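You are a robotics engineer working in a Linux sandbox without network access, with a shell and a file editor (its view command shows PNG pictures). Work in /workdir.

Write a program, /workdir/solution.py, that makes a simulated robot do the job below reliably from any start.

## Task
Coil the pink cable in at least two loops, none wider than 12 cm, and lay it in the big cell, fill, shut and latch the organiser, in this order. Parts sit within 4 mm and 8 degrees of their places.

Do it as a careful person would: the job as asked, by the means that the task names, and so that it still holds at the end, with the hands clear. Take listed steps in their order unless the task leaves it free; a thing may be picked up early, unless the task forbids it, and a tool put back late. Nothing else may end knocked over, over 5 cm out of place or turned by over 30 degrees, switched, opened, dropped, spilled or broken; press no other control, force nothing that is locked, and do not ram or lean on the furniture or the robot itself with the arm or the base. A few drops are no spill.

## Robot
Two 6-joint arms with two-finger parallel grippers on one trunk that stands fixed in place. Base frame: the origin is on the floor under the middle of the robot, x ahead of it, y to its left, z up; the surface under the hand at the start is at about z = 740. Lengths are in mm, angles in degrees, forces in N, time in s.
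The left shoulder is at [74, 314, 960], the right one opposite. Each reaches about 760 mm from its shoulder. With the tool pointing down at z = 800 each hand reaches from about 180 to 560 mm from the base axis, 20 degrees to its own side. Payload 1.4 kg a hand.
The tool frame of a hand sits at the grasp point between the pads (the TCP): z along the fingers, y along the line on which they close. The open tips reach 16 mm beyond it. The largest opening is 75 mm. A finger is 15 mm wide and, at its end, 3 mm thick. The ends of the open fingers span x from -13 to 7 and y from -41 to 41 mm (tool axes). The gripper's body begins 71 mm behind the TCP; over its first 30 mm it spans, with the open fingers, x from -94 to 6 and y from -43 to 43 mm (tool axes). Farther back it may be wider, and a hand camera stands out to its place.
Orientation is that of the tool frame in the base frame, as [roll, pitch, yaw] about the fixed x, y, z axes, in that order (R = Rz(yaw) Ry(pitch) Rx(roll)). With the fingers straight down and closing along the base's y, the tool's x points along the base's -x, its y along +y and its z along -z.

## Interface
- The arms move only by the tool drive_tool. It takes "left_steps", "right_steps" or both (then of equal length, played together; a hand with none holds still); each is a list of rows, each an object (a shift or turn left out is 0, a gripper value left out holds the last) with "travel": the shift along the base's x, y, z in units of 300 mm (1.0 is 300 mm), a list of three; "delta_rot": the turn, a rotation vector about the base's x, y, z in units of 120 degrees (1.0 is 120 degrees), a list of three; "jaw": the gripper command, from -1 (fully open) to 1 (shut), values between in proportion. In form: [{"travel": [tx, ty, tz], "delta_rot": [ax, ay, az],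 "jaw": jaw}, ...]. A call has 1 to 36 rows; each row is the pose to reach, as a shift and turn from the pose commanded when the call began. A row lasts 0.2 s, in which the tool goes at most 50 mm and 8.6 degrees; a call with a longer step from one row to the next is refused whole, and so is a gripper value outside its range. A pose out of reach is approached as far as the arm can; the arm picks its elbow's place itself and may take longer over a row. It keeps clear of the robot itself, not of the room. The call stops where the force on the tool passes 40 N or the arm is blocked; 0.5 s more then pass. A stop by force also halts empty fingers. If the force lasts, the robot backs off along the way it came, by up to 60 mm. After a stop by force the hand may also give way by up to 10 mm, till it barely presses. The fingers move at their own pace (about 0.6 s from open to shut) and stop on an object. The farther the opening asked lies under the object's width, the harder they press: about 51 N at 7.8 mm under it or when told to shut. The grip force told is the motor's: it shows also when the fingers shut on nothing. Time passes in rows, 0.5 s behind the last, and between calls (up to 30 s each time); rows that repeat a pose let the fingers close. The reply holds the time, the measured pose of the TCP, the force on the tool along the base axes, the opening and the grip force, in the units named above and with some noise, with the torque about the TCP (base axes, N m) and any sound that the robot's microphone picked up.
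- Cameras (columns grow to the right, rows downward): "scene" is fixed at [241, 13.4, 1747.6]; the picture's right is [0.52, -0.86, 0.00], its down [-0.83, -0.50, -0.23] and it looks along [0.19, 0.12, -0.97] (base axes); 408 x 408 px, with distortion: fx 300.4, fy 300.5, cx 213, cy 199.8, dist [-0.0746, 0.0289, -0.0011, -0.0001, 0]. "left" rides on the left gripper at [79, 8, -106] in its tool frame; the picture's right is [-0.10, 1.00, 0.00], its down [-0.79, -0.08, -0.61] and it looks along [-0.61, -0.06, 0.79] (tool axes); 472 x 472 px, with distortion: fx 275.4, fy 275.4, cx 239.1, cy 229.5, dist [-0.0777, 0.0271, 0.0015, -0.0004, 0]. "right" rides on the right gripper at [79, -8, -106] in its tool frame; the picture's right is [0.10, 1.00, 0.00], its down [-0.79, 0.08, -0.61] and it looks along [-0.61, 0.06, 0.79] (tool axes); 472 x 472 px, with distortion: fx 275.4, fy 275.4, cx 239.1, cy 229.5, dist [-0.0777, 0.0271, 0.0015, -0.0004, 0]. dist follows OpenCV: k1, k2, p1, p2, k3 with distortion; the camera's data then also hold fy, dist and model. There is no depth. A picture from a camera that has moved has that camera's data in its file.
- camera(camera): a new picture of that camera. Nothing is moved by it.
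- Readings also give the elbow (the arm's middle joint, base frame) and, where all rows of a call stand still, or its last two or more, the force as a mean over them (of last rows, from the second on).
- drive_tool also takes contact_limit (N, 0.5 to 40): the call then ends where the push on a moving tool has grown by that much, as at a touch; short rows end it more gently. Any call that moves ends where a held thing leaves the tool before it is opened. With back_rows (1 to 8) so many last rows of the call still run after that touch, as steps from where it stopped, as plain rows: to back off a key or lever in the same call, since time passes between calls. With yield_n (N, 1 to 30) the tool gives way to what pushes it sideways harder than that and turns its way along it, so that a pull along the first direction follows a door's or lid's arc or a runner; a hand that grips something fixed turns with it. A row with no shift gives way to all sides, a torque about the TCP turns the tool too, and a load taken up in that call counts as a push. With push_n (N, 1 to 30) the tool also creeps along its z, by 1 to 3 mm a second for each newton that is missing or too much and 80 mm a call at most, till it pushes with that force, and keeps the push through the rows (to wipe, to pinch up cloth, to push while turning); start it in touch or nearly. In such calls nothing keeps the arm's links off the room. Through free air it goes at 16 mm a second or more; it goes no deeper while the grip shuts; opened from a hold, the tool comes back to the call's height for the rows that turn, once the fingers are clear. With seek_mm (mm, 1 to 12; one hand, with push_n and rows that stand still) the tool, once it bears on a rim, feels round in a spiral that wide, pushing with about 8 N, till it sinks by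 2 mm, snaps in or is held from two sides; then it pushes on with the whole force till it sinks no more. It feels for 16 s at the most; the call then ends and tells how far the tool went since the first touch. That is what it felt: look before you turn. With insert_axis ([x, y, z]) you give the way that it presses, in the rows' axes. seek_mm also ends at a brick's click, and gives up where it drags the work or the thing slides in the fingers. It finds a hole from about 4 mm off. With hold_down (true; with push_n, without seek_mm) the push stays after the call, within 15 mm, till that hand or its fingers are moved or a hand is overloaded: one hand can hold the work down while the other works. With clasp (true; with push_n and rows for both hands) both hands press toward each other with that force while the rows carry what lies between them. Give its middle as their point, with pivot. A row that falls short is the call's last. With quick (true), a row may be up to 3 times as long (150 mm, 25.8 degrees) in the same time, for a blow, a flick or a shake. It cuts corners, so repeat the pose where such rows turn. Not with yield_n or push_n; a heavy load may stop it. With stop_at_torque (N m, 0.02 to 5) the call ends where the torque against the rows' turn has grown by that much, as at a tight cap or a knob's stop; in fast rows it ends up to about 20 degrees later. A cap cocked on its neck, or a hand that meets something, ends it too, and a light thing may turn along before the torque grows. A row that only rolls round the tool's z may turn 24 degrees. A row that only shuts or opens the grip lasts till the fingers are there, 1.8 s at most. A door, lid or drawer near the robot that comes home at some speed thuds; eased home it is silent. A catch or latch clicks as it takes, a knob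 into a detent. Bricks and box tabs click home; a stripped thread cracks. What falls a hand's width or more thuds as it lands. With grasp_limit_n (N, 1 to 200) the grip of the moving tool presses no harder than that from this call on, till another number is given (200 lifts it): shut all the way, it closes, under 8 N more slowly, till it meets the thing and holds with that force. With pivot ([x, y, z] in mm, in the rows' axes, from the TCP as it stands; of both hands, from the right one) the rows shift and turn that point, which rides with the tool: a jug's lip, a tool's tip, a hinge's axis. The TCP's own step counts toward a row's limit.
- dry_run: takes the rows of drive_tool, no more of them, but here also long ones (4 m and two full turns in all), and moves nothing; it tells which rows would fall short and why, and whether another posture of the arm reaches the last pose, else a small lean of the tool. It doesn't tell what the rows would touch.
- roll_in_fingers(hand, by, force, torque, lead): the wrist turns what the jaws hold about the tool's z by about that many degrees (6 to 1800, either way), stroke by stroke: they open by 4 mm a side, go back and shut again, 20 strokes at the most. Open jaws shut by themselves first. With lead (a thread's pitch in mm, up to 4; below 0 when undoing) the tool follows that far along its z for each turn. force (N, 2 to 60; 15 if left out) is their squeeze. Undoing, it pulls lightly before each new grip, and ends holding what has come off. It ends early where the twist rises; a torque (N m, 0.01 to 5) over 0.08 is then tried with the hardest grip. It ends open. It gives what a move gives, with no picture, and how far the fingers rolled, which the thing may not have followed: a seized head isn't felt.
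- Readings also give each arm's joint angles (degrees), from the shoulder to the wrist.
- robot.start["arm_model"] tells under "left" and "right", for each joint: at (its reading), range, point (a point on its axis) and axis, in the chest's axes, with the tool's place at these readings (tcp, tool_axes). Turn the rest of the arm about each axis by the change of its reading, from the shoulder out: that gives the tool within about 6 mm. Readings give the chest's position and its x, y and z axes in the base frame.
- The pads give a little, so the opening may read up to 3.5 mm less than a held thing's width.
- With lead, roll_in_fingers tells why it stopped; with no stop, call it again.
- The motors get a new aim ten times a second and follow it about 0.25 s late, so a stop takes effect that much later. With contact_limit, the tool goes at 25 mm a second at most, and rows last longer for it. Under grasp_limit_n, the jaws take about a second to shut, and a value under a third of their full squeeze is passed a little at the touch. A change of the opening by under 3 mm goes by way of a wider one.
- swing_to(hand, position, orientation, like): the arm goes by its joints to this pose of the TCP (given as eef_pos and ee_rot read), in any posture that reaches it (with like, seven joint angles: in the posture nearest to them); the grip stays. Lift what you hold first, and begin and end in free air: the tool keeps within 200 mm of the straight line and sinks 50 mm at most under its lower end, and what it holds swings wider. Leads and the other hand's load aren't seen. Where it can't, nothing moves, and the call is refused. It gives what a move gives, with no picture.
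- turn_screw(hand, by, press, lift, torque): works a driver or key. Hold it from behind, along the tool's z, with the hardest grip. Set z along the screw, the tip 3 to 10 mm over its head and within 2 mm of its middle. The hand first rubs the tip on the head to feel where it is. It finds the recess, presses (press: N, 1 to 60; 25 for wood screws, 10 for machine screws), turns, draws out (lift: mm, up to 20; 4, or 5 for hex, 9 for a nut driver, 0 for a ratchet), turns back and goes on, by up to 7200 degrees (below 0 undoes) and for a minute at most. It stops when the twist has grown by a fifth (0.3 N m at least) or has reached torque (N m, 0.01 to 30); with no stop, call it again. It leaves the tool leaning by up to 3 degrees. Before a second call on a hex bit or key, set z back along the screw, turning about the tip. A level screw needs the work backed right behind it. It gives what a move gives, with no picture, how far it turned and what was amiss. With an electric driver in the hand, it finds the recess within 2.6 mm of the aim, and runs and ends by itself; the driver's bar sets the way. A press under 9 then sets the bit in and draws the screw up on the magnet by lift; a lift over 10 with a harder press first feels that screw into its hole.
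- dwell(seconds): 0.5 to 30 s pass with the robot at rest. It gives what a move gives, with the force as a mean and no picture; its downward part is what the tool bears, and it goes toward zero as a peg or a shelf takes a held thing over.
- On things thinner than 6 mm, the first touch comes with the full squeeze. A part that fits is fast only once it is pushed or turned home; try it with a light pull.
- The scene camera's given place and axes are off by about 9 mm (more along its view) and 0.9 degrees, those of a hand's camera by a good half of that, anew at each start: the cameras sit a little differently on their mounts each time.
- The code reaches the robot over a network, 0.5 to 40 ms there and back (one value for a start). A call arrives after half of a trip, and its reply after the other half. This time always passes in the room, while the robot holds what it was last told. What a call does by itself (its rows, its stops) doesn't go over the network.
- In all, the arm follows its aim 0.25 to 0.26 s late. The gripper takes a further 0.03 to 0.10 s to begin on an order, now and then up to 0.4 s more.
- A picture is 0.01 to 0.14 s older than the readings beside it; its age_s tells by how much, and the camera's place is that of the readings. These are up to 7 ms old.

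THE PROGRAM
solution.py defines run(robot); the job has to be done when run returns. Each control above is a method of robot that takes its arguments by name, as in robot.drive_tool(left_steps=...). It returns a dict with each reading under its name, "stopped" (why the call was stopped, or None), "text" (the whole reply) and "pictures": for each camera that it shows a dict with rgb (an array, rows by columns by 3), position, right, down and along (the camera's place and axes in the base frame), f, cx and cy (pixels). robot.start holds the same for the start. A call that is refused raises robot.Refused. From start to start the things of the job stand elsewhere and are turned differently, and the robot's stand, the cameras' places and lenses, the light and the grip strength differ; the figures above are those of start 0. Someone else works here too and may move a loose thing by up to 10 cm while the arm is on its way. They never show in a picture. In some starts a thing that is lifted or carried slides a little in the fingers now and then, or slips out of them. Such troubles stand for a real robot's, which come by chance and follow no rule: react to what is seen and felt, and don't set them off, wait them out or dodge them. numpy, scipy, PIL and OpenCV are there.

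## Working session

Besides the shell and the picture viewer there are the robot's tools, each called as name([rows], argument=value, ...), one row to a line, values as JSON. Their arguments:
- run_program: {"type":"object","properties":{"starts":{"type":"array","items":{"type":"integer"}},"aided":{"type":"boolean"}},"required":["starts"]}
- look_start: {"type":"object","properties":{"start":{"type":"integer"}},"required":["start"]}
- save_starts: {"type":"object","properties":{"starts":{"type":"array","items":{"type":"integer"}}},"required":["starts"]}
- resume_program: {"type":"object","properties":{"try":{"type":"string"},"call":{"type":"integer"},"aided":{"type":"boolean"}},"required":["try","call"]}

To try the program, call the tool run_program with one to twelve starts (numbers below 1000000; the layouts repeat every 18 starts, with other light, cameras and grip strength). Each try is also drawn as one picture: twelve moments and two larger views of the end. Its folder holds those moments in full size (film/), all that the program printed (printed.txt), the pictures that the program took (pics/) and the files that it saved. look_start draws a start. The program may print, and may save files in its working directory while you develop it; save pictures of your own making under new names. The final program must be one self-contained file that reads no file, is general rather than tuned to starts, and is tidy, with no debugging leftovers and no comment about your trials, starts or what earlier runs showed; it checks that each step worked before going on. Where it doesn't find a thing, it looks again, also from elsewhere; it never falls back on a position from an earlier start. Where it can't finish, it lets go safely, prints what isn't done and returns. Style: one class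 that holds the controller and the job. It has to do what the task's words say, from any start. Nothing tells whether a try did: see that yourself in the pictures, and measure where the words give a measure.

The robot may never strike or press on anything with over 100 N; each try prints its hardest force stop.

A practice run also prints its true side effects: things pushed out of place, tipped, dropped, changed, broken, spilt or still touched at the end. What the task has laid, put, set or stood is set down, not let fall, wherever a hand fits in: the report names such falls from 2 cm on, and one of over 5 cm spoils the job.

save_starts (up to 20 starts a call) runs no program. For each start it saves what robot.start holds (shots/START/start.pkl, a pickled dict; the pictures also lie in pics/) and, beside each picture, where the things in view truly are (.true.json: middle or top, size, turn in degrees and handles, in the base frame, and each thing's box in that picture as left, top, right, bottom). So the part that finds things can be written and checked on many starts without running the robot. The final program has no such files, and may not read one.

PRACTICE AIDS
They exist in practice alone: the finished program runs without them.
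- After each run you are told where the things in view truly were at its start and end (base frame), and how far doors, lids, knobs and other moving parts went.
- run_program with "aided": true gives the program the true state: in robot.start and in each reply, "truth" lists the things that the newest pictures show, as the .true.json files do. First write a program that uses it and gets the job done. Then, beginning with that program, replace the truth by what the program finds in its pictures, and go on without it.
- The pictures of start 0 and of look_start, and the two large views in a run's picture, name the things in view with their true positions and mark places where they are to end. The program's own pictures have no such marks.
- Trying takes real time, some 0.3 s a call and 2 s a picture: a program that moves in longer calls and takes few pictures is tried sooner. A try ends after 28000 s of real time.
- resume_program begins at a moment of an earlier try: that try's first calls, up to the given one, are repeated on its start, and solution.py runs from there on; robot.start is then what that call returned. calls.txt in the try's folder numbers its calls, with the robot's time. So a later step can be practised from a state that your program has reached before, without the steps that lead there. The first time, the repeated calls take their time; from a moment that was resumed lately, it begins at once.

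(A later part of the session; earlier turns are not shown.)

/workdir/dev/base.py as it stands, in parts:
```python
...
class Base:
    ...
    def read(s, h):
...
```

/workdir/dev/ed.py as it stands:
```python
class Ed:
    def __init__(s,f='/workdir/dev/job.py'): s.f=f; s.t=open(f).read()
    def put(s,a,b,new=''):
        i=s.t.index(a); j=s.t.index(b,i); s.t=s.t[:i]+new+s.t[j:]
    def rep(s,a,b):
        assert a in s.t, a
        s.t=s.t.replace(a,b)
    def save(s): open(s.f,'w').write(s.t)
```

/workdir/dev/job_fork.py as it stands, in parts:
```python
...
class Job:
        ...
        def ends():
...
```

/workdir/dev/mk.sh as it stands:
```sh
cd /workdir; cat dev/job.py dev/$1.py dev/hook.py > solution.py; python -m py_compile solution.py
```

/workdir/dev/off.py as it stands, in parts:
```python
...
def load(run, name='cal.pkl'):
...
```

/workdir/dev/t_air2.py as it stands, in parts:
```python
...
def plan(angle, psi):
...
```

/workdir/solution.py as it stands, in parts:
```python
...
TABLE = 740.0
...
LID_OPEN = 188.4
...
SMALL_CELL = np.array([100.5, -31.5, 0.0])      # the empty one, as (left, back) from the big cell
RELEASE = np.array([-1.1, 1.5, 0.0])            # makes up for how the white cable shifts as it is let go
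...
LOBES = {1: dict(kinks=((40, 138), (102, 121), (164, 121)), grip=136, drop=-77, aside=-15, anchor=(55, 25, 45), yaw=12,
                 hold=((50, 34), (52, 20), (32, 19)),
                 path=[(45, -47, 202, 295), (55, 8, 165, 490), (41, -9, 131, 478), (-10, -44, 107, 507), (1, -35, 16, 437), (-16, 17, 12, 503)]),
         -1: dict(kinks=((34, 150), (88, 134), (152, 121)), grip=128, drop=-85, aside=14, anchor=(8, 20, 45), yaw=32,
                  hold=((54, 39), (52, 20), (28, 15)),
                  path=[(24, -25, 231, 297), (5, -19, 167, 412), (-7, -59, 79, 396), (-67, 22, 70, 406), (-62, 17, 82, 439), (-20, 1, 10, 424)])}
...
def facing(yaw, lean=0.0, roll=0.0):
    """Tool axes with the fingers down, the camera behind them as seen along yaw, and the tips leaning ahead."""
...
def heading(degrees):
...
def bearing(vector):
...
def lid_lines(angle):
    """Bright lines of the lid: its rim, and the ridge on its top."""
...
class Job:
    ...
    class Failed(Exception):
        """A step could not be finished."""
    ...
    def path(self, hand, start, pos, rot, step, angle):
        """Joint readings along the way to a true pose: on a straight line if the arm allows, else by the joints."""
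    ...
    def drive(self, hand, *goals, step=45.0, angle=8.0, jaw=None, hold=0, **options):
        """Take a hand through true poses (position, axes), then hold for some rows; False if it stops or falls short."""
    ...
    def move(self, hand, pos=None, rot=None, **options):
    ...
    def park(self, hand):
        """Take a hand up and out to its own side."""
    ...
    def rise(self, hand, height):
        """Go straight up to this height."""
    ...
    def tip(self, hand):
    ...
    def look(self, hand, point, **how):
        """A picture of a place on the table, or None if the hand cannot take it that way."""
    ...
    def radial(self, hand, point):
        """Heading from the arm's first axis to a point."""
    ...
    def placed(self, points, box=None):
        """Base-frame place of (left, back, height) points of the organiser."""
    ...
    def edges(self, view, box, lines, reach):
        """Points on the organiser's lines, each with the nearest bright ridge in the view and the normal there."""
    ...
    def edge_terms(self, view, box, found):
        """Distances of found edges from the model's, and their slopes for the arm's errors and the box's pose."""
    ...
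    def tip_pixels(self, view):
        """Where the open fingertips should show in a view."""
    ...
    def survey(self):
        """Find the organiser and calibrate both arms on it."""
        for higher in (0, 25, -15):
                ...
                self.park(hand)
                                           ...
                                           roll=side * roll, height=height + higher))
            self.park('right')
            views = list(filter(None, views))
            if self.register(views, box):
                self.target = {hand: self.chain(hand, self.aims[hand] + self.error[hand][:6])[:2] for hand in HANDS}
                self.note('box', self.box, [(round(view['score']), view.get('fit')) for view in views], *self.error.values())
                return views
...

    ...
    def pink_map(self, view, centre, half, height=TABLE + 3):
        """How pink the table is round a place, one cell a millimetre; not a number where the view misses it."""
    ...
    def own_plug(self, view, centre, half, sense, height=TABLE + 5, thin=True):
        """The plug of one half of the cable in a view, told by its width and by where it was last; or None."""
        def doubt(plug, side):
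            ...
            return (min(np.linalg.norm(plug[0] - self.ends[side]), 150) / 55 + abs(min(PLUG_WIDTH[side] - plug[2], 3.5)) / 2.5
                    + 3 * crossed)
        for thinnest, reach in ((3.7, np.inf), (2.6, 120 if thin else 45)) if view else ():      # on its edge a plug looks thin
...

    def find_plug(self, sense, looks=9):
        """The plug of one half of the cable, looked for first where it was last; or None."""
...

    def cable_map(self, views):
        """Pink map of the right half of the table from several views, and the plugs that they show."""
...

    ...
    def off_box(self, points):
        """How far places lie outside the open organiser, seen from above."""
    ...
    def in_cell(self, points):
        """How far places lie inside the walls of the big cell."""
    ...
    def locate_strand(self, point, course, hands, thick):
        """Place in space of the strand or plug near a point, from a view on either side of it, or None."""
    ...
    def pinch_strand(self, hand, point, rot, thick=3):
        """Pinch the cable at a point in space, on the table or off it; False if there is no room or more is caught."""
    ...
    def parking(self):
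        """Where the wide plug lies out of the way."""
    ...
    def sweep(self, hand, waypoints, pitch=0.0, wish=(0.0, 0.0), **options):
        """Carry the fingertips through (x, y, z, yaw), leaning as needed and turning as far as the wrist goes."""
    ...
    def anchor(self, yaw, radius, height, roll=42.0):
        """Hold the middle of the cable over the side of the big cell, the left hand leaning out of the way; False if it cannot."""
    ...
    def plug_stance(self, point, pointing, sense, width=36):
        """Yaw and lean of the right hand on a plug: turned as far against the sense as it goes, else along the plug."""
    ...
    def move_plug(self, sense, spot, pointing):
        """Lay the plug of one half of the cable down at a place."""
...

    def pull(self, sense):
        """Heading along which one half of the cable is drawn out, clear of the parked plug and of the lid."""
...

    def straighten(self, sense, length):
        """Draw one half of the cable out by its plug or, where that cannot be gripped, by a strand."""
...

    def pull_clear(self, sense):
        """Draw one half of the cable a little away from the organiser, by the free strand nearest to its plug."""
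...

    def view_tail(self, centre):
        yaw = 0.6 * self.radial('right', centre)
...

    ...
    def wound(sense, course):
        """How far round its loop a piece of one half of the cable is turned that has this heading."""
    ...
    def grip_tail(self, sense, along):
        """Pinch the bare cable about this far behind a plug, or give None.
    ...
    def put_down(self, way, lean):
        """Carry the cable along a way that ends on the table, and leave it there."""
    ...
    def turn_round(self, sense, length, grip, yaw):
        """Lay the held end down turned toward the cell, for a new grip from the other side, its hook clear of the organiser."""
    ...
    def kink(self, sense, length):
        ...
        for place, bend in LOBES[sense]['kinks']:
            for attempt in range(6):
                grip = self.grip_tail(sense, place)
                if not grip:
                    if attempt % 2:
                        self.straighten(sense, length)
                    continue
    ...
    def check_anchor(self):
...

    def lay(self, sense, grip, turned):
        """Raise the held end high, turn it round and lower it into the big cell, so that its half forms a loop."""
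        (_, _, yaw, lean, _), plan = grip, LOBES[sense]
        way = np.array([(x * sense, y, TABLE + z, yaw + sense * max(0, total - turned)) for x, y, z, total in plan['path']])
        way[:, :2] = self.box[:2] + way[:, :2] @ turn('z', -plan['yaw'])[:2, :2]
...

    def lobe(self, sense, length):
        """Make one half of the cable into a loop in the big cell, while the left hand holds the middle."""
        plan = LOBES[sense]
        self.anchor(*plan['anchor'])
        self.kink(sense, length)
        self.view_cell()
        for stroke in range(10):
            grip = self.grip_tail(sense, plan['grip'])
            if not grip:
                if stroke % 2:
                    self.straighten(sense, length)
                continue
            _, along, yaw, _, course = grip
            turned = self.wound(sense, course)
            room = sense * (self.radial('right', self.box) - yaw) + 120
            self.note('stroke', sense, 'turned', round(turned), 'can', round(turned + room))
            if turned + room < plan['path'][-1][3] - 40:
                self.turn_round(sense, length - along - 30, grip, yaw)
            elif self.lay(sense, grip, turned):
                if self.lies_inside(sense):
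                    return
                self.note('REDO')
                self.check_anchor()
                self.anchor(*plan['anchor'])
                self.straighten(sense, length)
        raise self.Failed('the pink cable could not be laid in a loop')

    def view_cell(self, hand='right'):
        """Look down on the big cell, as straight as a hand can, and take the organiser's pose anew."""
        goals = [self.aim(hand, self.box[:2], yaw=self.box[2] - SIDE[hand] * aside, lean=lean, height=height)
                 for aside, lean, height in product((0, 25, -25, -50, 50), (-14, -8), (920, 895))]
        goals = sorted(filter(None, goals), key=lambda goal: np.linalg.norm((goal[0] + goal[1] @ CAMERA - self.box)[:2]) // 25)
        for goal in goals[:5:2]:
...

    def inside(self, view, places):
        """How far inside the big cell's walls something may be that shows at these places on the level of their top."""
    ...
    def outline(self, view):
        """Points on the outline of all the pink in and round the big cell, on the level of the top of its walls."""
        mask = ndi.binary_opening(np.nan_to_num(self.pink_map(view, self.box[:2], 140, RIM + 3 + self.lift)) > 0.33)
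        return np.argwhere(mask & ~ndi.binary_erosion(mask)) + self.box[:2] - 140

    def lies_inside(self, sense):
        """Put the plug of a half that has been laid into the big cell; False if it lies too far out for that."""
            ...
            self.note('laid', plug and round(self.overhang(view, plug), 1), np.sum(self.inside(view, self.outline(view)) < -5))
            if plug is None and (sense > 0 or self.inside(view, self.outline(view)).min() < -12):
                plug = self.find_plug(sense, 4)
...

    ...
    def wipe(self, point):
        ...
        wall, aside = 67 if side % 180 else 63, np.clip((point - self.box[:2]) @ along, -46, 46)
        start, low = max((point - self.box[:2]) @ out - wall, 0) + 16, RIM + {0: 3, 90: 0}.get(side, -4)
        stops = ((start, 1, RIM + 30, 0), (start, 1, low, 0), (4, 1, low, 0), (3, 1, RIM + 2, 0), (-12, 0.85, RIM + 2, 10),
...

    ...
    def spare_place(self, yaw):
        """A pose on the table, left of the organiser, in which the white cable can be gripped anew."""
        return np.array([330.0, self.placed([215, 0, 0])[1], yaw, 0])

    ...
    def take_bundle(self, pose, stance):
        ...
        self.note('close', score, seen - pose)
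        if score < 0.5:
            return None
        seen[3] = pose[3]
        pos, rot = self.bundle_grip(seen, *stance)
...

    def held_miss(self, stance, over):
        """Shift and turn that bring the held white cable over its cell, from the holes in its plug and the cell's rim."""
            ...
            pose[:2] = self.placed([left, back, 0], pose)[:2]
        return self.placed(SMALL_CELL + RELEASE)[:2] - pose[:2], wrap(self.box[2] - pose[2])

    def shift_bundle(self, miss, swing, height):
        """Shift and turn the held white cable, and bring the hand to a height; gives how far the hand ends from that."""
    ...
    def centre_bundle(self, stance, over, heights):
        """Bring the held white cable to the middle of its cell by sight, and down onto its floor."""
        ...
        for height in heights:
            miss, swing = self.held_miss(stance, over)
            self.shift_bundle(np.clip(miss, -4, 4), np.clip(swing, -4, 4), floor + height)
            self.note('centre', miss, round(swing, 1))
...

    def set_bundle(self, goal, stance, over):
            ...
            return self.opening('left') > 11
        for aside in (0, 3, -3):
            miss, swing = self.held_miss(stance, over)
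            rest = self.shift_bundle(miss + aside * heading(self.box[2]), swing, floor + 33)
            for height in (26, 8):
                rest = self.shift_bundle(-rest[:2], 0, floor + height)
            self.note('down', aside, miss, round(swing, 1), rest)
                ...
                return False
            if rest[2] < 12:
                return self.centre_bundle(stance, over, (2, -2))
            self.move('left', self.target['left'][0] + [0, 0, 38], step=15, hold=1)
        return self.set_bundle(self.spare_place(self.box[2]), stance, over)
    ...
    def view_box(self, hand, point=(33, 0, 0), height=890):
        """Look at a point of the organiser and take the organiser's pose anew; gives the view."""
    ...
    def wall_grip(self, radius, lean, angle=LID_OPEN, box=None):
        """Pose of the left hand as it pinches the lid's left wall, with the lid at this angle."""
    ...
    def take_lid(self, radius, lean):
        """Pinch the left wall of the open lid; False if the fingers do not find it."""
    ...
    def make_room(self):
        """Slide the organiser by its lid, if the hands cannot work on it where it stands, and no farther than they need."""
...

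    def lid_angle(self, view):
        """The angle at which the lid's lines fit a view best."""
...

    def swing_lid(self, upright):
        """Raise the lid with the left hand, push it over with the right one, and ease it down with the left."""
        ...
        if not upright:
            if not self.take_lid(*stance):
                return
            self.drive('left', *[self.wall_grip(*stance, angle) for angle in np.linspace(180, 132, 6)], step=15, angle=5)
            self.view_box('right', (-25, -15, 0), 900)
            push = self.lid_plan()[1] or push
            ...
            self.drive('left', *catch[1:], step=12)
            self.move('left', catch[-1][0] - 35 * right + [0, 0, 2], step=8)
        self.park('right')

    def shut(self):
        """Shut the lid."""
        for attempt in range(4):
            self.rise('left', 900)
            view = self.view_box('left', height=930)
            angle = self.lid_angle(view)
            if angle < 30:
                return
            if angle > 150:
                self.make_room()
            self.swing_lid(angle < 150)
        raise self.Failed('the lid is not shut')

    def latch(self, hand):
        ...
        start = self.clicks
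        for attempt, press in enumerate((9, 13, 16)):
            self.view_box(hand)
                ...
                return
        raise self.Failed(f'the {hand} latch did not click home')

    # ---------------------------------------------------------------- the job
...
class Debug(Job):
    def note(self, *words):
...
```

View /workdir/v/a.png

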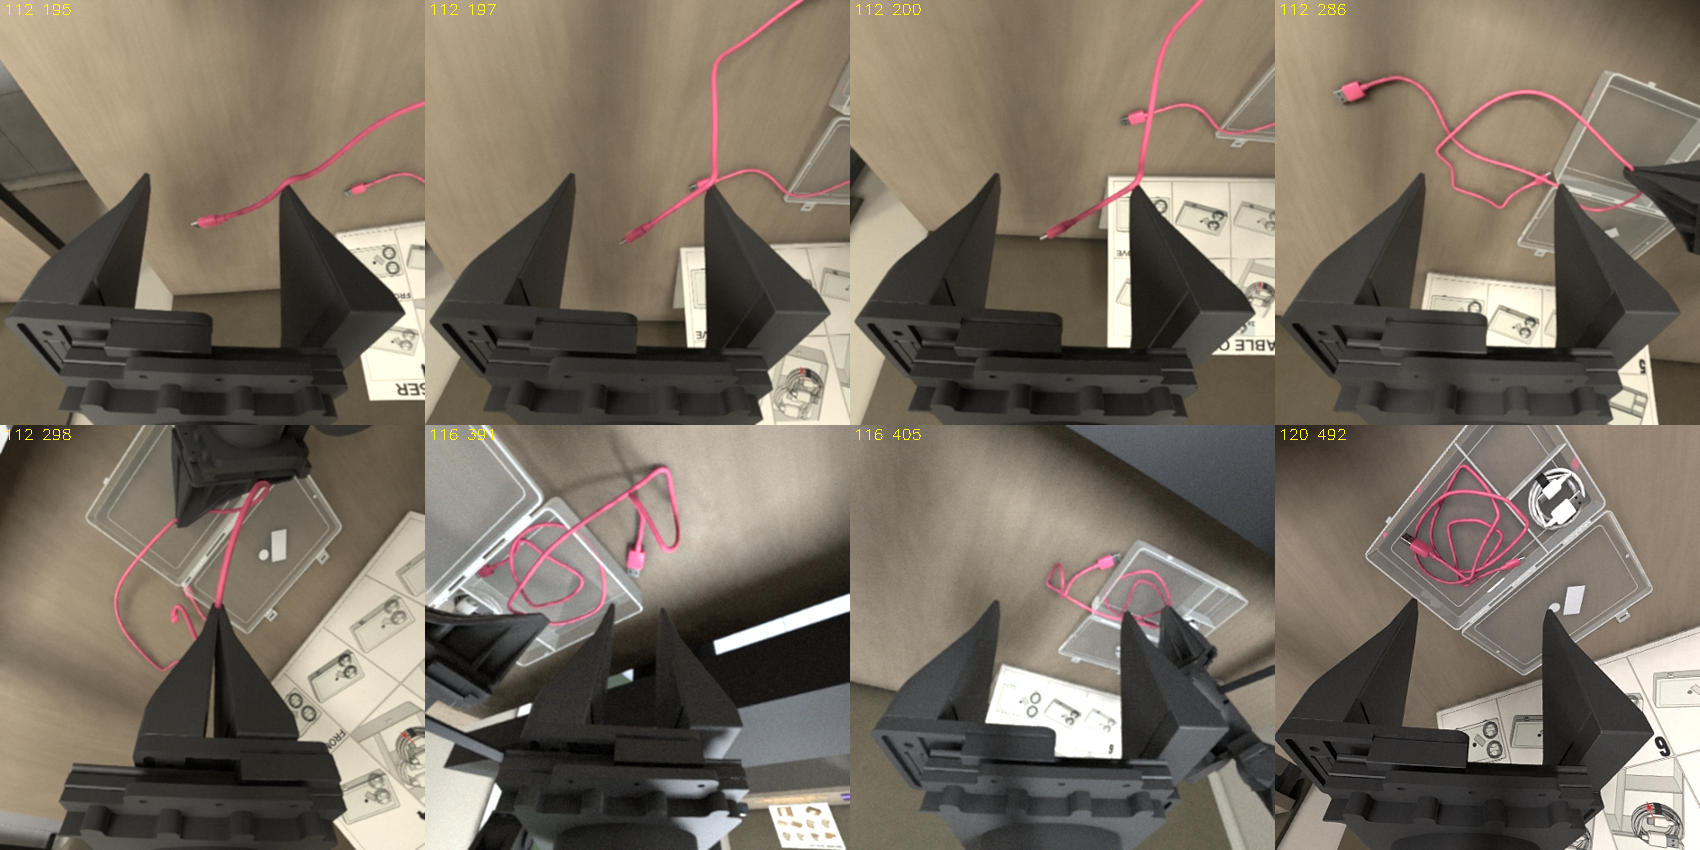

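```bash
cd /workdir && python - <<'Q'
import glob,re
for d in sorted(glob.glob('runs/07[45]_*')):
    L=open(d+'/log.txt').read().split('\n'); out=[]; 
    for l in L:
        w=l.split()
        if len(w)<2: continue
        if w[1]=='white': out.append('\n   W'+re.sub(r'\s+',' ',l[l.find('['):]))
        elif w[1]=='holes' and out and (len(out)<2 or out[-1].startswith('\n')): out.append('H '+' '.join(w[2:]))
        elif w[1]=='down': out.append('D'+w[2]+':'+re.sub(r'\s+',' ',l[l.rfind('['):]))
        elif w[1]=='spy' and w[2]=='packed': out.append('T '+re.sub(r'\s+',' ',l[l.rfind('[',0,l.rfind('[')):l.rfind('[')]))
    print(d[5:],' '.join(out)[:600])
Q
```

```text
074_start100 
074_start101 
   W[180 8 0] 13.9 [ 0.8 -0.7 -1.7] 
   W[0 8 0] 13.9 [ 1.4 -0.7 -1. ] H 0.29 -1.5 1.5 D0:[ 0.2 0.3 16.1] D3:[ 2.5 -2.8 16.5] D-3:[ 0.3 -0.7 2.7] T [-30.7 101. 0. 1. ] 
074_start102 
074_start105 
   W[0 8 0] 14.0 [ 0.8 0.1 -4.3] H 0.34 -1.0 1.5 D0:[-0.4 0.3 17. ] D3:[ 1.1 -1.3 18.2] D-3:[ 3.8 -2.7 17.6] T [-60.6 191.2 -2. 2. ]  
   W[0 8 0] 14.0 [ 3.4 -2. -3.4] H 0.37 -1.5 1.5 D0:[ 0.4 -0.5 0.9] T [-32.1 100.3 0. 2. ] 
074_start107 
   W[0 8 0] 14.0 [ 2.8 0.4 -2.4] H 0.31 2.0 -2.0 D0:[ 0.6 -0.6 -1.2] T [-31.6 99.1 0. 0. ] 
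074_start90 
   W[180 -10 0] 14.0 [ 1. -0.6 0.9] H 0.2 -3.0 -1.0 D0:[ 8.2 -3. 14.7] D3:[ 6.7 -2.2 14.6] D-3:[ 8.4 -4.2 14.4] T [-51.1 223.4 -2. 1. ]  
   W[0 8 0] 14.0 [ 2.2 -0.1 -1. ] H 0.31 -2.5 1.5 D0:[-0.1 -0.5 -0.6] T [-32. 100.5 0. 1. ] 
074_start91 
   W[180 -10 0] 14.0 [-0.5 -0.8 -1.4] H 0.2 -1.0 -2.0 D0:[ 3. -4.3 16.3] D3:[ 3.8 -3.4 16.4] D-3:[ 4.6 -3.2 16.4] T [-32.3 209.5 -2. 2. ]  
   W[0 8 0] 14.0 [ 2. -0.1 -1.9] H 0.32 -2.5 -2.5 D0:[ 0.6 -1.2 16.8] D3:[ 1.4 -1.1 16.7] D-3:[ 3.2 -2.5 16.5] T [-33.1 208.3 -2. 1. ]  
   W[0 8 0] 14.0 [ 3.1 -1.2 -1.6] H 0.29 -3.0 -2.5 D0:[ 0. -0. -0.3] T [-32. 102.2 0. 3. ] 
074_start92 
   W[0 8 0] 14.1 [ 2.3 0.2 -2.5] H 0.25 -2.5 0.5 D0:[-0.3 0.3 -0.6] T [-31.8 101.2 0. 1. ] 
074_start93 
   W[0 8 0] 15.0 [ 4.2 1.6 -1.8] H 0.17 -2.0 2.5 D0:[-0.7 1.6 1.5] T [-31.5 99.6 0. 2. ] 
074_start96 
   W[0 8 0] 13.9 [ 0.9 -0.2 -3.6] H 0.25 0.0 2.0 D0:[ 0.3 -1. 17.8] D3:[ 1.6 -2.2 18.1] D-3:[ 2. -3.6 19.6] T [-27.2 205.3 -2. 0. ]  
   W[0 8 0] 14.0 [-0.7 0.9 -2.5] H 0.22 -1.5 2.5 D0:[-0.1 1.4 -0.2] T [-29.2 102.7 0. -1. ] 
074_start97 
   W[180 8 0] 14.3 [ 1.7 -1.2 -3.2] H 0.2 -1.0 0.5 D0:[ 0.4 -0.6 0.7] T [-31.5 99.3 0. -1. ] 
074_start99 
   W[0 8 0] 14.1 [ 2.5 0.7 -2.5] H 0.38 1.0 0.0 D0:[-0.2 -1.2 -0.4] T [-32.5 99.5 0. 1. ] 
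075_start108 
   W[180 -10 0] 13.9 [2.3 0. 0.3] H 0.18 -2.5 -0.5 D0:[ 7.7 -4.1 14.8] D3:[ 7.5 -3.2 15.1] D-3:[10.7 -4.3 14.8] T [-49.9 223.5 -2. 0. ]  
   W[0 8 0] 14.0 [ 2.1 0.3 -1.1] H 0.28 -2.0 -3.0 D0:[ 1.4 -1.6 16.1] D3:[ 3.4 -0.7 16. ] D-3:[ 5.8 -2.9 15.9] T [-52.8 224. -2. 1. ]  
   W[0 8 0] 14.0 [ 3. 0.2 -1.3] H 0.27 -3.0 -2.5 D0:[ 2.6 -1.1 15.9] D3:[ 3.5 -1.1 15.8] D-3:[ 3.2 -1.2 15.5] T [-51.8 223.9 -2. 1. ]  
   W[0 8 0] 14.0 [ 2.6 1.3 -0.8] H 0.24 -1.5 -2.5 D0:[0.4 0.6 0.9] T [-31.6 102.2 0. 1. ]  
   W[0 8 0] 14.0 [ 2.5 -0.7 -0.7] H 0.27 -2.0 -2.5 T [-31.8 101.2 0. 0. ] 
075_start112 
075_start113 
   W[180 0 0] 14.0 [-0.1 -0.4 -3.6] 
   W[0 8 0] 13.8 [ 0.6 -1. -3.5] H 0.25 -1.0 2.0 D0:[-0. 0.1 -0.2] T [-31. 100.9 0. 2. ] 
075_start114 
   W[0 8 0] 13.9 [ 1.2 0. -3.4] H 0.23 -3.0 1.0 D0:[ 1.9 -2.3 18.3] D3:[ 0.9 -1.6 18.4] D-3:[ 2.2 -2.2 18.7] T [-37. 202.9 -2. -1. ]  
   W[0 8 0] 13.9 [ 1.5 -1. -2.4] H 0.25 -1.0 1.0 D0:[ 0.5 -0.6 17.2] D3:[ 0.2 -0.9 17.3] D-3:[ 2.7 -3.5 18. ] T [-39.7 207.3 -2. 0. ]  
   W[0 8 0] 0.0 [ -0.1 -0.2 -14.3] 
   W[0 8 0] 13.9 [ 1.4 0.3 -2.9] H 0.21 -3.0 1.0 D0:[ 0.9 -1.6 1.9] T [-30.9 100.4 0. 4. ] 
075_start116 
075_start117 
   W[0 8 0] 14.0 [ 2.1 -0.3 -2.5] H 0.23 1.0 -3.0 D0:[ 1.5 -0.7 15.4] D3:[ 1.8 -2.4 15.9] D-3:[ 2.7 -1.5 15.3] T [-79.7 167.9 -2. -2. ]  
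   W[180 8 0] 14.0 [ 4.5 -1.9 -3.6] H 0.14 -4.0 0.5 D0:[ 0.6 -0.3 16.5] D3:[ 3.7 -1.5 16.5] D-3:[ 2.2 -0.7 16. ]
075_start118 
   W[0 8 0] 14.1 [ 3.3 -0. 1.2] H 0.32 -3.5 -2.0 D0:[ 0.2 1.5 -0.6] T [-32.7 100.9 0. -1. ] 
075_start119 
   W[180 8 0] 13.9 [ 1.2 -1. -1.1] 
   W[0 8 0] 13.9 [ 0.7 0.3 -1.2] H 0.33 -1.5 2.5 D0:[ 0.4 -0.8 -0. ] T [-28.7 101.1 0. -1. ] 
075_start120 
   W[180 8 0] 14.0 [ 1.5 0.4 -0.2] 
   W[0 8 0] 14.0 [ 1.7 -1.1 -0.7] H 0.32 -2.5 1.5 D0:[ 0.5 -0.7 0.7] T [-30.7 99.6 0. 1. ] 
075_start121 
   W[0 8 0] 14.1 [ 0.6 -0.6 -1.7] H 0.32 -6.0 0.0 D0:[ 0.2 -0.8 16.1] D3:[ 1.1 -1.1 16.6] D-3:[ 4. -1.7 16. ] T [-75.5 196.8 -2. 1. ]  
   W[0 8 0] 14.1 [ 1.8 -0.7 -1.5] H 0.37 -3.0 0.0 D0:[-0.1 -0.4 0.3] T [-32.2 100.8 0. 1. ] 
075_start122 
   W[0 0 0] 14.1 [ 1.7 -1. -4.7] H 0.24 -1.5 2.5 D0:[-0. -0.2 19.8] D3:[ 1.4 -1.5 20.1] D-3:[ 3.2 -5.8 20.3] T [-41.8 195.2 -2. -1. ]  
   W[0 8 0] 14.1 [ 2.4 0.2 -3.2] H 0.25 -2.5 2.0 D0:[-0.4 -0.6 -0.7] T [-31.2 100.7 0. 3. ] 
075_start124 
   W[0 8 0] 14.0 [ 0.6 -1.4 -2. ] H 0.26 -5.5 -2.5 D0:[ 1.2 -1.1 0.8] T [-29.7 100.5 0. 1. ] 
```

```bash
cd /workdir && python - <<'Q'
import glob,re
for d in sorted(glob.glob('runs/07[45]_*')):
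    out=[]
    for l in open(d+'/log.txt'):
        w=l.split()
        if len(w)<2: continue
        if w[1]=='tail' : out.append(f"t{w[2]}/{w[-3]}/{w[-1]}")
        elif w[1]=='taut': out.append(w[2])
        elif w[1]=='turn': out.append(f"R{w[3]},{w[4]},{w[5]},{w[6]}")
        elif w[1]=='stroke':
            if w[2]=='1': out=[]
            else: out.append('T'+w[4])
    print(d[5:],' '.join(out)[:200])
Q
python v/o1.py 075 >/dev/null 2>&1; python - <<'Q'
import cv2; im=cv2.imread('/workdir/v/a.png'); cv2.imwrite('/workdir/v/a.png',cv2.resize(im,None,fx=.8,fy=.8,interpolation=cv2.INTER_AREA))
Q
```

```text
074_start100 t32/1.5/-54 403 t88/1.5/103 388 t144/1.5/76 387 R238,178,144,14 t120/1.5/80 T274
074_start101 t32/1.2/-100 411 t88/1.4/81 398 t144/1.4/71 397 R248,180,172,15 t120/1.2/71 T293
074_start102 t32/0.9/-39 395 t88/1.4/96 378 t144/1.0/70 382 R233,174,146,15 t124/1.3/70 T259
074_start105 t32/1.7/-65 411 t88/1.1/94 396 t144/1.1/75 393 R244,198,162,16 t120/1.4/87 T256
074_start107 t32/1.4/-71 384 t88/1.7/98 373 t144/1.1/81 366 R217,175,157,15 t108/1.4/81 T304
074_start90 t32/2.3/-62 411 t88/1.6/102 399 t144/1.2/85 395 R246,171,155,13 t128/1.6/85 T263
074_start91 t32/1.6/-72 416 t88/1.2/87 403 t144/1.6/64 397 R248,205,161,14 t120/1.6/64 T263
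074_start92 t32/0.7/-60 423 t88/1.1/72 410 t144/1.5/59 404 R255,181,167,15 t120/1.1/59 T282
074_start93 t32/1.7/-69 382 t88/1.4/90 363 t144/1.4/98 360 R211,184,149,8 t112/1.4/124 T306
074_start96 t32/1.2/-70 397 t88/1.2/86 385 t144/1.4/70 385 R236,208,149,14 t120/1.3/70 T257
074_start97 t32/0.8/-63 407 t88/1.5/92 394 t144/1.1/69 392 R243,218,147,0 t136/1.5/69 T247
074_start99 t32/1.3/-63 400 t88/1.7/92 385 t144/1.5/80 382 R233,207,148,0 t136/1.7/80 T237
075_start108 t32/1.6/-63 417 t88/1.7/105 405 t152/1.4/82 396 R239,175,155,13 t132/1.8/82 T238
075_start112 
075_start113 t32/1.6/-40 376 t88/1.6/102 365 t152/1.3/90 360 R203,170,153,13 t128/1.6/90 T264
075_start114 t32/1.2/-69 400 t88/1.0/88 393 t152/1.5/67 393 R236,204,152,16 t128/0.9/67 T272
075_start116 t32/2.3/-73 378 t88/1.3/54 375 t152/1.7/3 355 R198,170,148,0 t116/0.0/3 T249
075_start117 t32/1.1/-59 402 t88/1.7/93 389 t152/1.4/79 386 R229,204,147,0 t132/1.4/79 T236
075_start118 t32/1.1/-58 401 t88/1.9/102 384 t152/1.1/99 380 R223,180,146,13 t128/1.9/103 T258
075_start119 t32/1.3/-102 416 t88/1.3/92 410 t152/1.1/34 399 R242,217,147,2 t128/0.8/34 T257
075_start120 t32/1.6/-41 400 t88/1.6/104 387 t152/1.6/87 385 R228,175,145,13 t128/1.2/87 T270
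075_start121 t32/2.2/-37 418 t88/1.6/82 401 t152/1.3/81 394 R237,185,155,15 t140/1.6/98 T245
075_start122 t32/1.9/-113 406 t88/1.5/82 394 t152/1.5/68 391 R234,183,166,15 t128/1.5/87 T272
075_start124 t32/1.0/-21 403 t88/1.0/117 391 t152/1.4/101 386 R229,164,174,13 t128/1.4/99 T251
```

View /workdir/v/a.png

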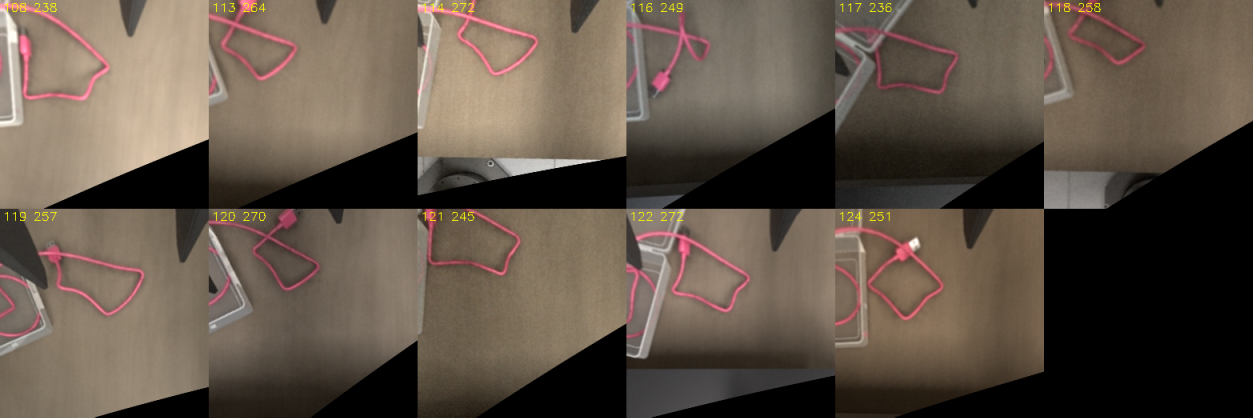

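```bash
cd /workdir && cat > v/e76.py <<'EOF'
import sys; sys.path.insert(0,'dev')
from ed import Ed
e=Ed()
# plug identity
e.rep("""                    + 3 * crossed)""","""                    + 3 * crossed + (side > 0) * max(plug[2] - 15, 0))""")
# stuck on a finger
e.put("    def find_plug(self, sense, looks=9):","    def cable_map(self, views):",'''    def sticks(self, view):
        """Whether the cable hangs on an open fingertip: only that near the camera does a long piece look thick."""
        labels = ndi.label(ndi.distance_transform_edt(view['pink'] > 0.3) > 2.8)[0]
        near = {label for x, y in np.round(self.tip_pixels(view)).astype(int) for label in labels[y - 16:y + 16, x - 16:x + 16].flat}
        return any(np.ptp(np.argwhere(labels == label), axis=0).max() > 55 for label in near - {0})

    def find_plug(self, sense, looks=9):
        """The plug of one half of the cable, looked for first where it was last; or None."""
        last = self.ends[sense]
        places = [last + place for place in ([0, 0], [70, -30], [-50, -60], [0, 0])]
        places += [self.box[:2] + place for place in ([70, -300], [170, -200], [0, -380], [170, -380], [60, -50])]
        for k, place in enumerate(places[:looks]):
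            yaw = 0.6 * self.radial('right', place)
            view = self.look('right', place, yaw=yaw + 35 * (k == 3), lean=10, height=950)
            if view and self.off_box(last) > 50 and self.sticks(view):
                self.note('STUCK')
                self.sweep('right', [(*last, TABLE + 35, yaw + swing) for swing in (0, -80, 80)], 20)
                continue
            plug = self.own_plug(view, place, 240, sense, thin=k > 2)
            if plug:
                return plug
        return None

''')
e.rep("    def pull(self, sense):",'''    def keep_parked(self):
        """Put the wide plug out of the way again if the other half of the cable has dragged it along."""
        plug = self.find_plug(-1)
        if plug and np.linalg.norm(plug[0] - self.parking()) > 90:
            self.move_plug(-1, self.parking(), -85)

    def pull(self, sense):''')
e.rep("""            for attempt in range(6):
                grip = self.grip_tail(sense, place)
""","""            for attempt in range(6):
                if sense > 0 and attempt in (2, 4):
                    self.keep_parked()
                grip = self.grip_tail(sense, place)
""")
e.put("    def pull_clear(self, sense):","    def view_tail(self, centre):",'''    def grip_strand(self, sense):
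        """Pinch the free strand nearest to the plug of one half of the cable; gives the hand's yaw and lean, or None."""
        centre = (self.ends[sense] + self.placed([-130, 0, 0])[:2]) / 2
        view = self.look('right', centre, yaw=0.6 * self.radial('right', centre), height=930)
        cells = np.argwhere(self.pink_map(view, centre, 150) > 0.35) + centre - 150 if view else np.zeros((0, 2))
        for point in sorted(cells[self.off_box(cells) > 18], key=lambda cell: np.linalg.norm(cell - self.ends[sense]))[:900:15]:
            near = cells[np.linalg.norm(cells - point, axis=1) < 16]
            point = near.mean(0)
            axes = np.linalg.svd(near - point)[2]
            straight = len(near) > 60 and np.abs((near - point) @ axes[1]).max() < 6.5
            stance = straight and self.plug_stance(point, bearing(axes[0]), sense, 27)
            if stance:
                point = self.locate_strand(point, bearing(axes[0]), ['right'], 3)
                self.note('grip strand', point)
                return stance[:2] if point is not None and self.pinch_strand('right', point, facing(*stance[:2])) else None
        return None

    def pull_clear(self, sense):
        """Draw one half of the cable a little away from the organiser, by a strand."""
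        stance = self.grip_strand(sense)
        if stance:
            (yaw, lean), start, shift = stance, self.tip('right')[:2], 70 * heading(self.box[2] - 90)
            self.put_down([(*start, TABLE + 70, yaw), (*(start + shift), TABLE + 60, yaw), (*(start + shift), TABLE + 6, yaw)], lean)
            self.ends[sense] = self.ends[sense] + shift

''')
e.rep("def lay(self, sense, grip, turned):","def lay(self, sense, yaw, lean, turned):")
e.rep("(_, _, yaw, lean, _), plan = grip, LOBES[sense]\n        way","plan = LOBES[sense]\n        way")
e.put("        for stroke in range(10):","    def view_cell(self, hand='right'):",'''        for stroke in range(10):
            grip, stance, turned = self.grip_tail(sense, plan['grip']), None, 260
            if grip:
                _, along, yaw, lean, course = grip
                stance, turned = (yaw, lean), self.wound(sense, course)
                room = sense * (self.radial('right', self.box) - yaw) + 120
                self.note('stroke', sense, 'turned', round(turned), 'can', round(turned + room))
                if turned + room < plan['path'][-1][3] - 40:
                    self.turn_round(sense, length - along - 30, grip, yaw)
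                    continue
            elif stroke % 4 == 1:
                self.straighten(sense, length)
            elif stroke % 4 == 3:
                stance = self.grip_strand(sense)
            if stance and self.lay(sense, *stance, turned):
                if self.lies_inside(sense):
                    return
                self.note('REDO')
                self.check_anchor()
                self.anchor(*plan['anchor'])
                self.straighten(sense, length)
                if sense > 0:
                    self.keep_parked()
        raise self.Failed('the pink cable could not be laid in a loop')

''')
# reflections
e.rep("""        return np.argwhere(mask & ~ndi.binary_erosion(mask)) + self.box[:2] - 140""","""        labels = ndi.label(ndi.binary_dilation(mask, iterations=2))[0] * mask
        mask &= np.bincount(labels.ravel())[labels] > 150       # smaller specks are reflections in the walls
        return np.argwhere(mask & ~ndi.binary_erosion(mask)) + self.box[:2] - 140""")
e.rep("RIM + {0: 3, 90: 0}.get(side, -4)","RIM + {0: 3, 90: 2}.get(side, -4)")
e.rep("self.inside(view, self.outline(view)).min() < -12","self.inside(view, self.outline(view)).min(initial=0) < -12")
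e.rep("""        self.park('right')
        self.anchor(24, 32, 12, 12)""","""        self.park('right')
        if self.in_cell(self.tip('left')) < 8:
            self.rise('left', self.target['left'][0][2] + 30)
            self.anchor(24, 32, 42, 12)
        self.anchor(24, 32, 12, 12)""")
# fill
e.rep("return np.array([330.0, self.placed([215, 0, 0])[1], yaw, 0])","""places = np.linspace([330, self.box[1] + 150], [330, self.box[1] + 400], 51)
        return np.r_[places[np.argmax(self.off_box(places) > 70)], yaw, 0]""")
e.rep("        if score < 0.5:\n            return None\n        seen[3]","        if score < 0.42:\n            return None\n        seen[3]")
e.rep("def held_miss(self, stance, over):","def held_miss(self, stance, over, aside):")
e.rep("return self.placed(SMALL_CELL + RELEASE)[:2]","return self.placed(SMALL_CELL + aside)[:2]")
e.rep("miss, swing = self.held_miss(stance, over)\n            self.shift_bundle(np.clip","miss, swing = self.held_miss(stance, over, RELEASE)\n            self.shift_bundle(np.clip")
e.rep("""        for aside in (0, 3, -3):
            miss, swing = self.held_miss(stance, over)
            rest = self.shift_bundle(miss + aside * heading(self.box[2]), swing, floor + 33)
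            for height in (26, 8):
""","""        for aside in ((0, 0), (0, -2.5), (3.5, 0), (-3.5, 0), (0, 2.5)):
            miss, swing = self.held_miss(stance, over, [*aside, 0])
            rest = self.shift_bundle(miss, swing, floor + 38)
            for height in (35, 32, 12):
""")
e.rep("if rest[2] < 12:\n                return self.centre_bundle(stance, over, (2, -2))\n            self.move('left', self.target['left'][0] + [0, 0, 38], step=15, hold=1)",
      "if rest[2] < 7.5:\n                return self.centre_bundle(stance, over, (4, 2, -2))\n            self.move('left', self.target['left'][0] + [0, 0, 36], step=15, hold=1)")
# lid
e.put("    def lid_angle(self, view):","    def swing_lid(self, upright):",'''    def lid_state(self, view):
        """Whether the lid's lines in a view show it 'shut', 'upright' or 'open'."""
        def support(angle):
            found = self.edges(view, self.box, lid_lines(angle)[[1, 4, 5, 6, 7]], 2.5)
            return np.sum(np.abs(self.edge_terms(view, self.box, found)[0]) < 1.2)
        shut, upright, flat = (max(map(support, angles)) for angles in ((0, 3), range(72, 110, 3), (182, 185, LID_OPEN)))
        self.note('lid', shut, upright, flat)
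        scores = {'shut': max(shut, 52), 'upright': upright, 'open': flat}
        return max(scores, key=scores.get)

''')
e.rep("""            view = self.view_box('left', height=930)
            angle = self.lid_angle(view)
            if angle < 30:
                return
            if angle > 150:
                self.make_room()
            self.swing_lid(angle < 150)
""","""            state = self.lid_state(self.view_box('left', height=930))
            if state == 'shut':
                return
            if state == 'open':
                self.make_room()
            self.swing_lid(state == 'upright')
""")
e.rep("""        for attempt in range(4):
            self.rise('left', 900)
            state""","""        self.rise('left', 900)
        for attempt in range(5):
            state""")
e.rep("""            self.move('left', catch[-1][0] - 35 * right + [0, 0, 2], step=8)
        self.park('right')
""","""            self.move('left', catch[-1][0] - 35 * right + [0, 0, 2], step=8)
        self.park('right')
        self.rise('left', 900)
""")
e.rep("""            if not self.take_lid(*stance):
                return
            self.drive('left', *[self.wall_grip(*stance, angle)""","""            if not self.take_lid(*stance):
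                self.rise('left', 900)
                return
            self.drive('left', *[self.wall_grip(*stance, angle)""")
e.rep("for attempt, press in enumerate((9, 13, 16)):","for attempt, press in enumerate((9, 13, 9, 16)):")
e.rep("""                return
        raise self.Failed(f'the {hand} latch""","""                return
            elif attempt == 1 and hand == 'left':       # with no click at all, the lid may still stand upright
                self.swing_lid(True)
        raise self.Failed(f'the {hand} latch""")
e.save()
EOF
python v/e76.py && sh dev/mk.sh t_f && python dev/names.py solution.py | tail -4; cat > v/st.py <<'EOF'
import glob,cv2,numpy as np,json
from scipy import ndimage as ndi
from multiprocessing import Pool
def f(p):
    rgb=cv2.imread(p)[...,::-1].astype(np.float32); pink=3*(rgb@np.float32([1,-1.5,.5]))/(rgb.sum(2)+30)
    if json.load(open(p[:-4]+'.json'))['position'][2]<1010: return None
    labels=ndi.label(ndi.distance_transform_edt(pink>.3)>2.8)[0]
    near={l for x,y in ((163,194),(319,205)) for l in labels[y-16:y+16,x-16:x+16].flat}-{0}
    return (p,max([np.ptp(np.argwhere(labels==l),axis=0).max() for l in near]+[0]))
fs=glob.glob('runs/075_start1[01]*/pics/*right.png')
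R=[r for r in Pool(4).map(f,fs) if r]; print(len(R),[(p[9:],int(v)) for p,v in R if v>30])
EOF
python v/st.py
```

```text
unused test robot
undefined run RESUME
no attr {'heard', '__dict__'}
unused defs {'__init__', 'raw', 'snap', 'VARIANT'}
345 [('start117/pics/329_right.png', 43), ('start116/pics/310_right.png', 60), ('start116/pics/430_right.png', 35), ('start116/pics/327_right.png', 37), ('start116/pics/269_right.png', 53), ('start116/pics/396_right.png', 59), ('start118/pics/294_right.png', 68), ('start114/pics/329_right.png', 32), ('start108/pics/334_right.png', 34), ('start112/pics/280_right.png', 43), ('start112/pics/441_right.png', 49), ('start112/pics/368_right.png', 54), ('start112/pics/170_right.png', 267), ('start112/pics/254_right.png', 32), ('start112/pics/164_right.png', 252), ('start112/pics/174_right.png', 263), ('start112/pics/391_right.png', 49), ('start112/pics/414_right.png', 47), ('start112/pics/437_right.png', 46), ('start112/pics/172_right.png', 268), ('start112/pics/372_right.png', 49), ('start112/pics/395_right.png', 47), ('start112/pics/418_right.png', 52), ('start112/pics/166_right.png', 252), ('start112/pics/168_right.png', 250), ('start113/pics/174_right.png', 76), ('start113/pics/301_right.png', 43), ('start113/pics/343_right.png', 64), ('start113/pics/244_right.png', 31)]
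```

```bash
cd /workdir && sed -i 's/axis=0).max() > 55 for label/axis=0).max() > 110 for label/' dev/job.py && sh dev/mk.sh t_f && cp dev/job.py dev/job_076.py && grep -c "> 110 for label" solution.py
```

```text
1
```

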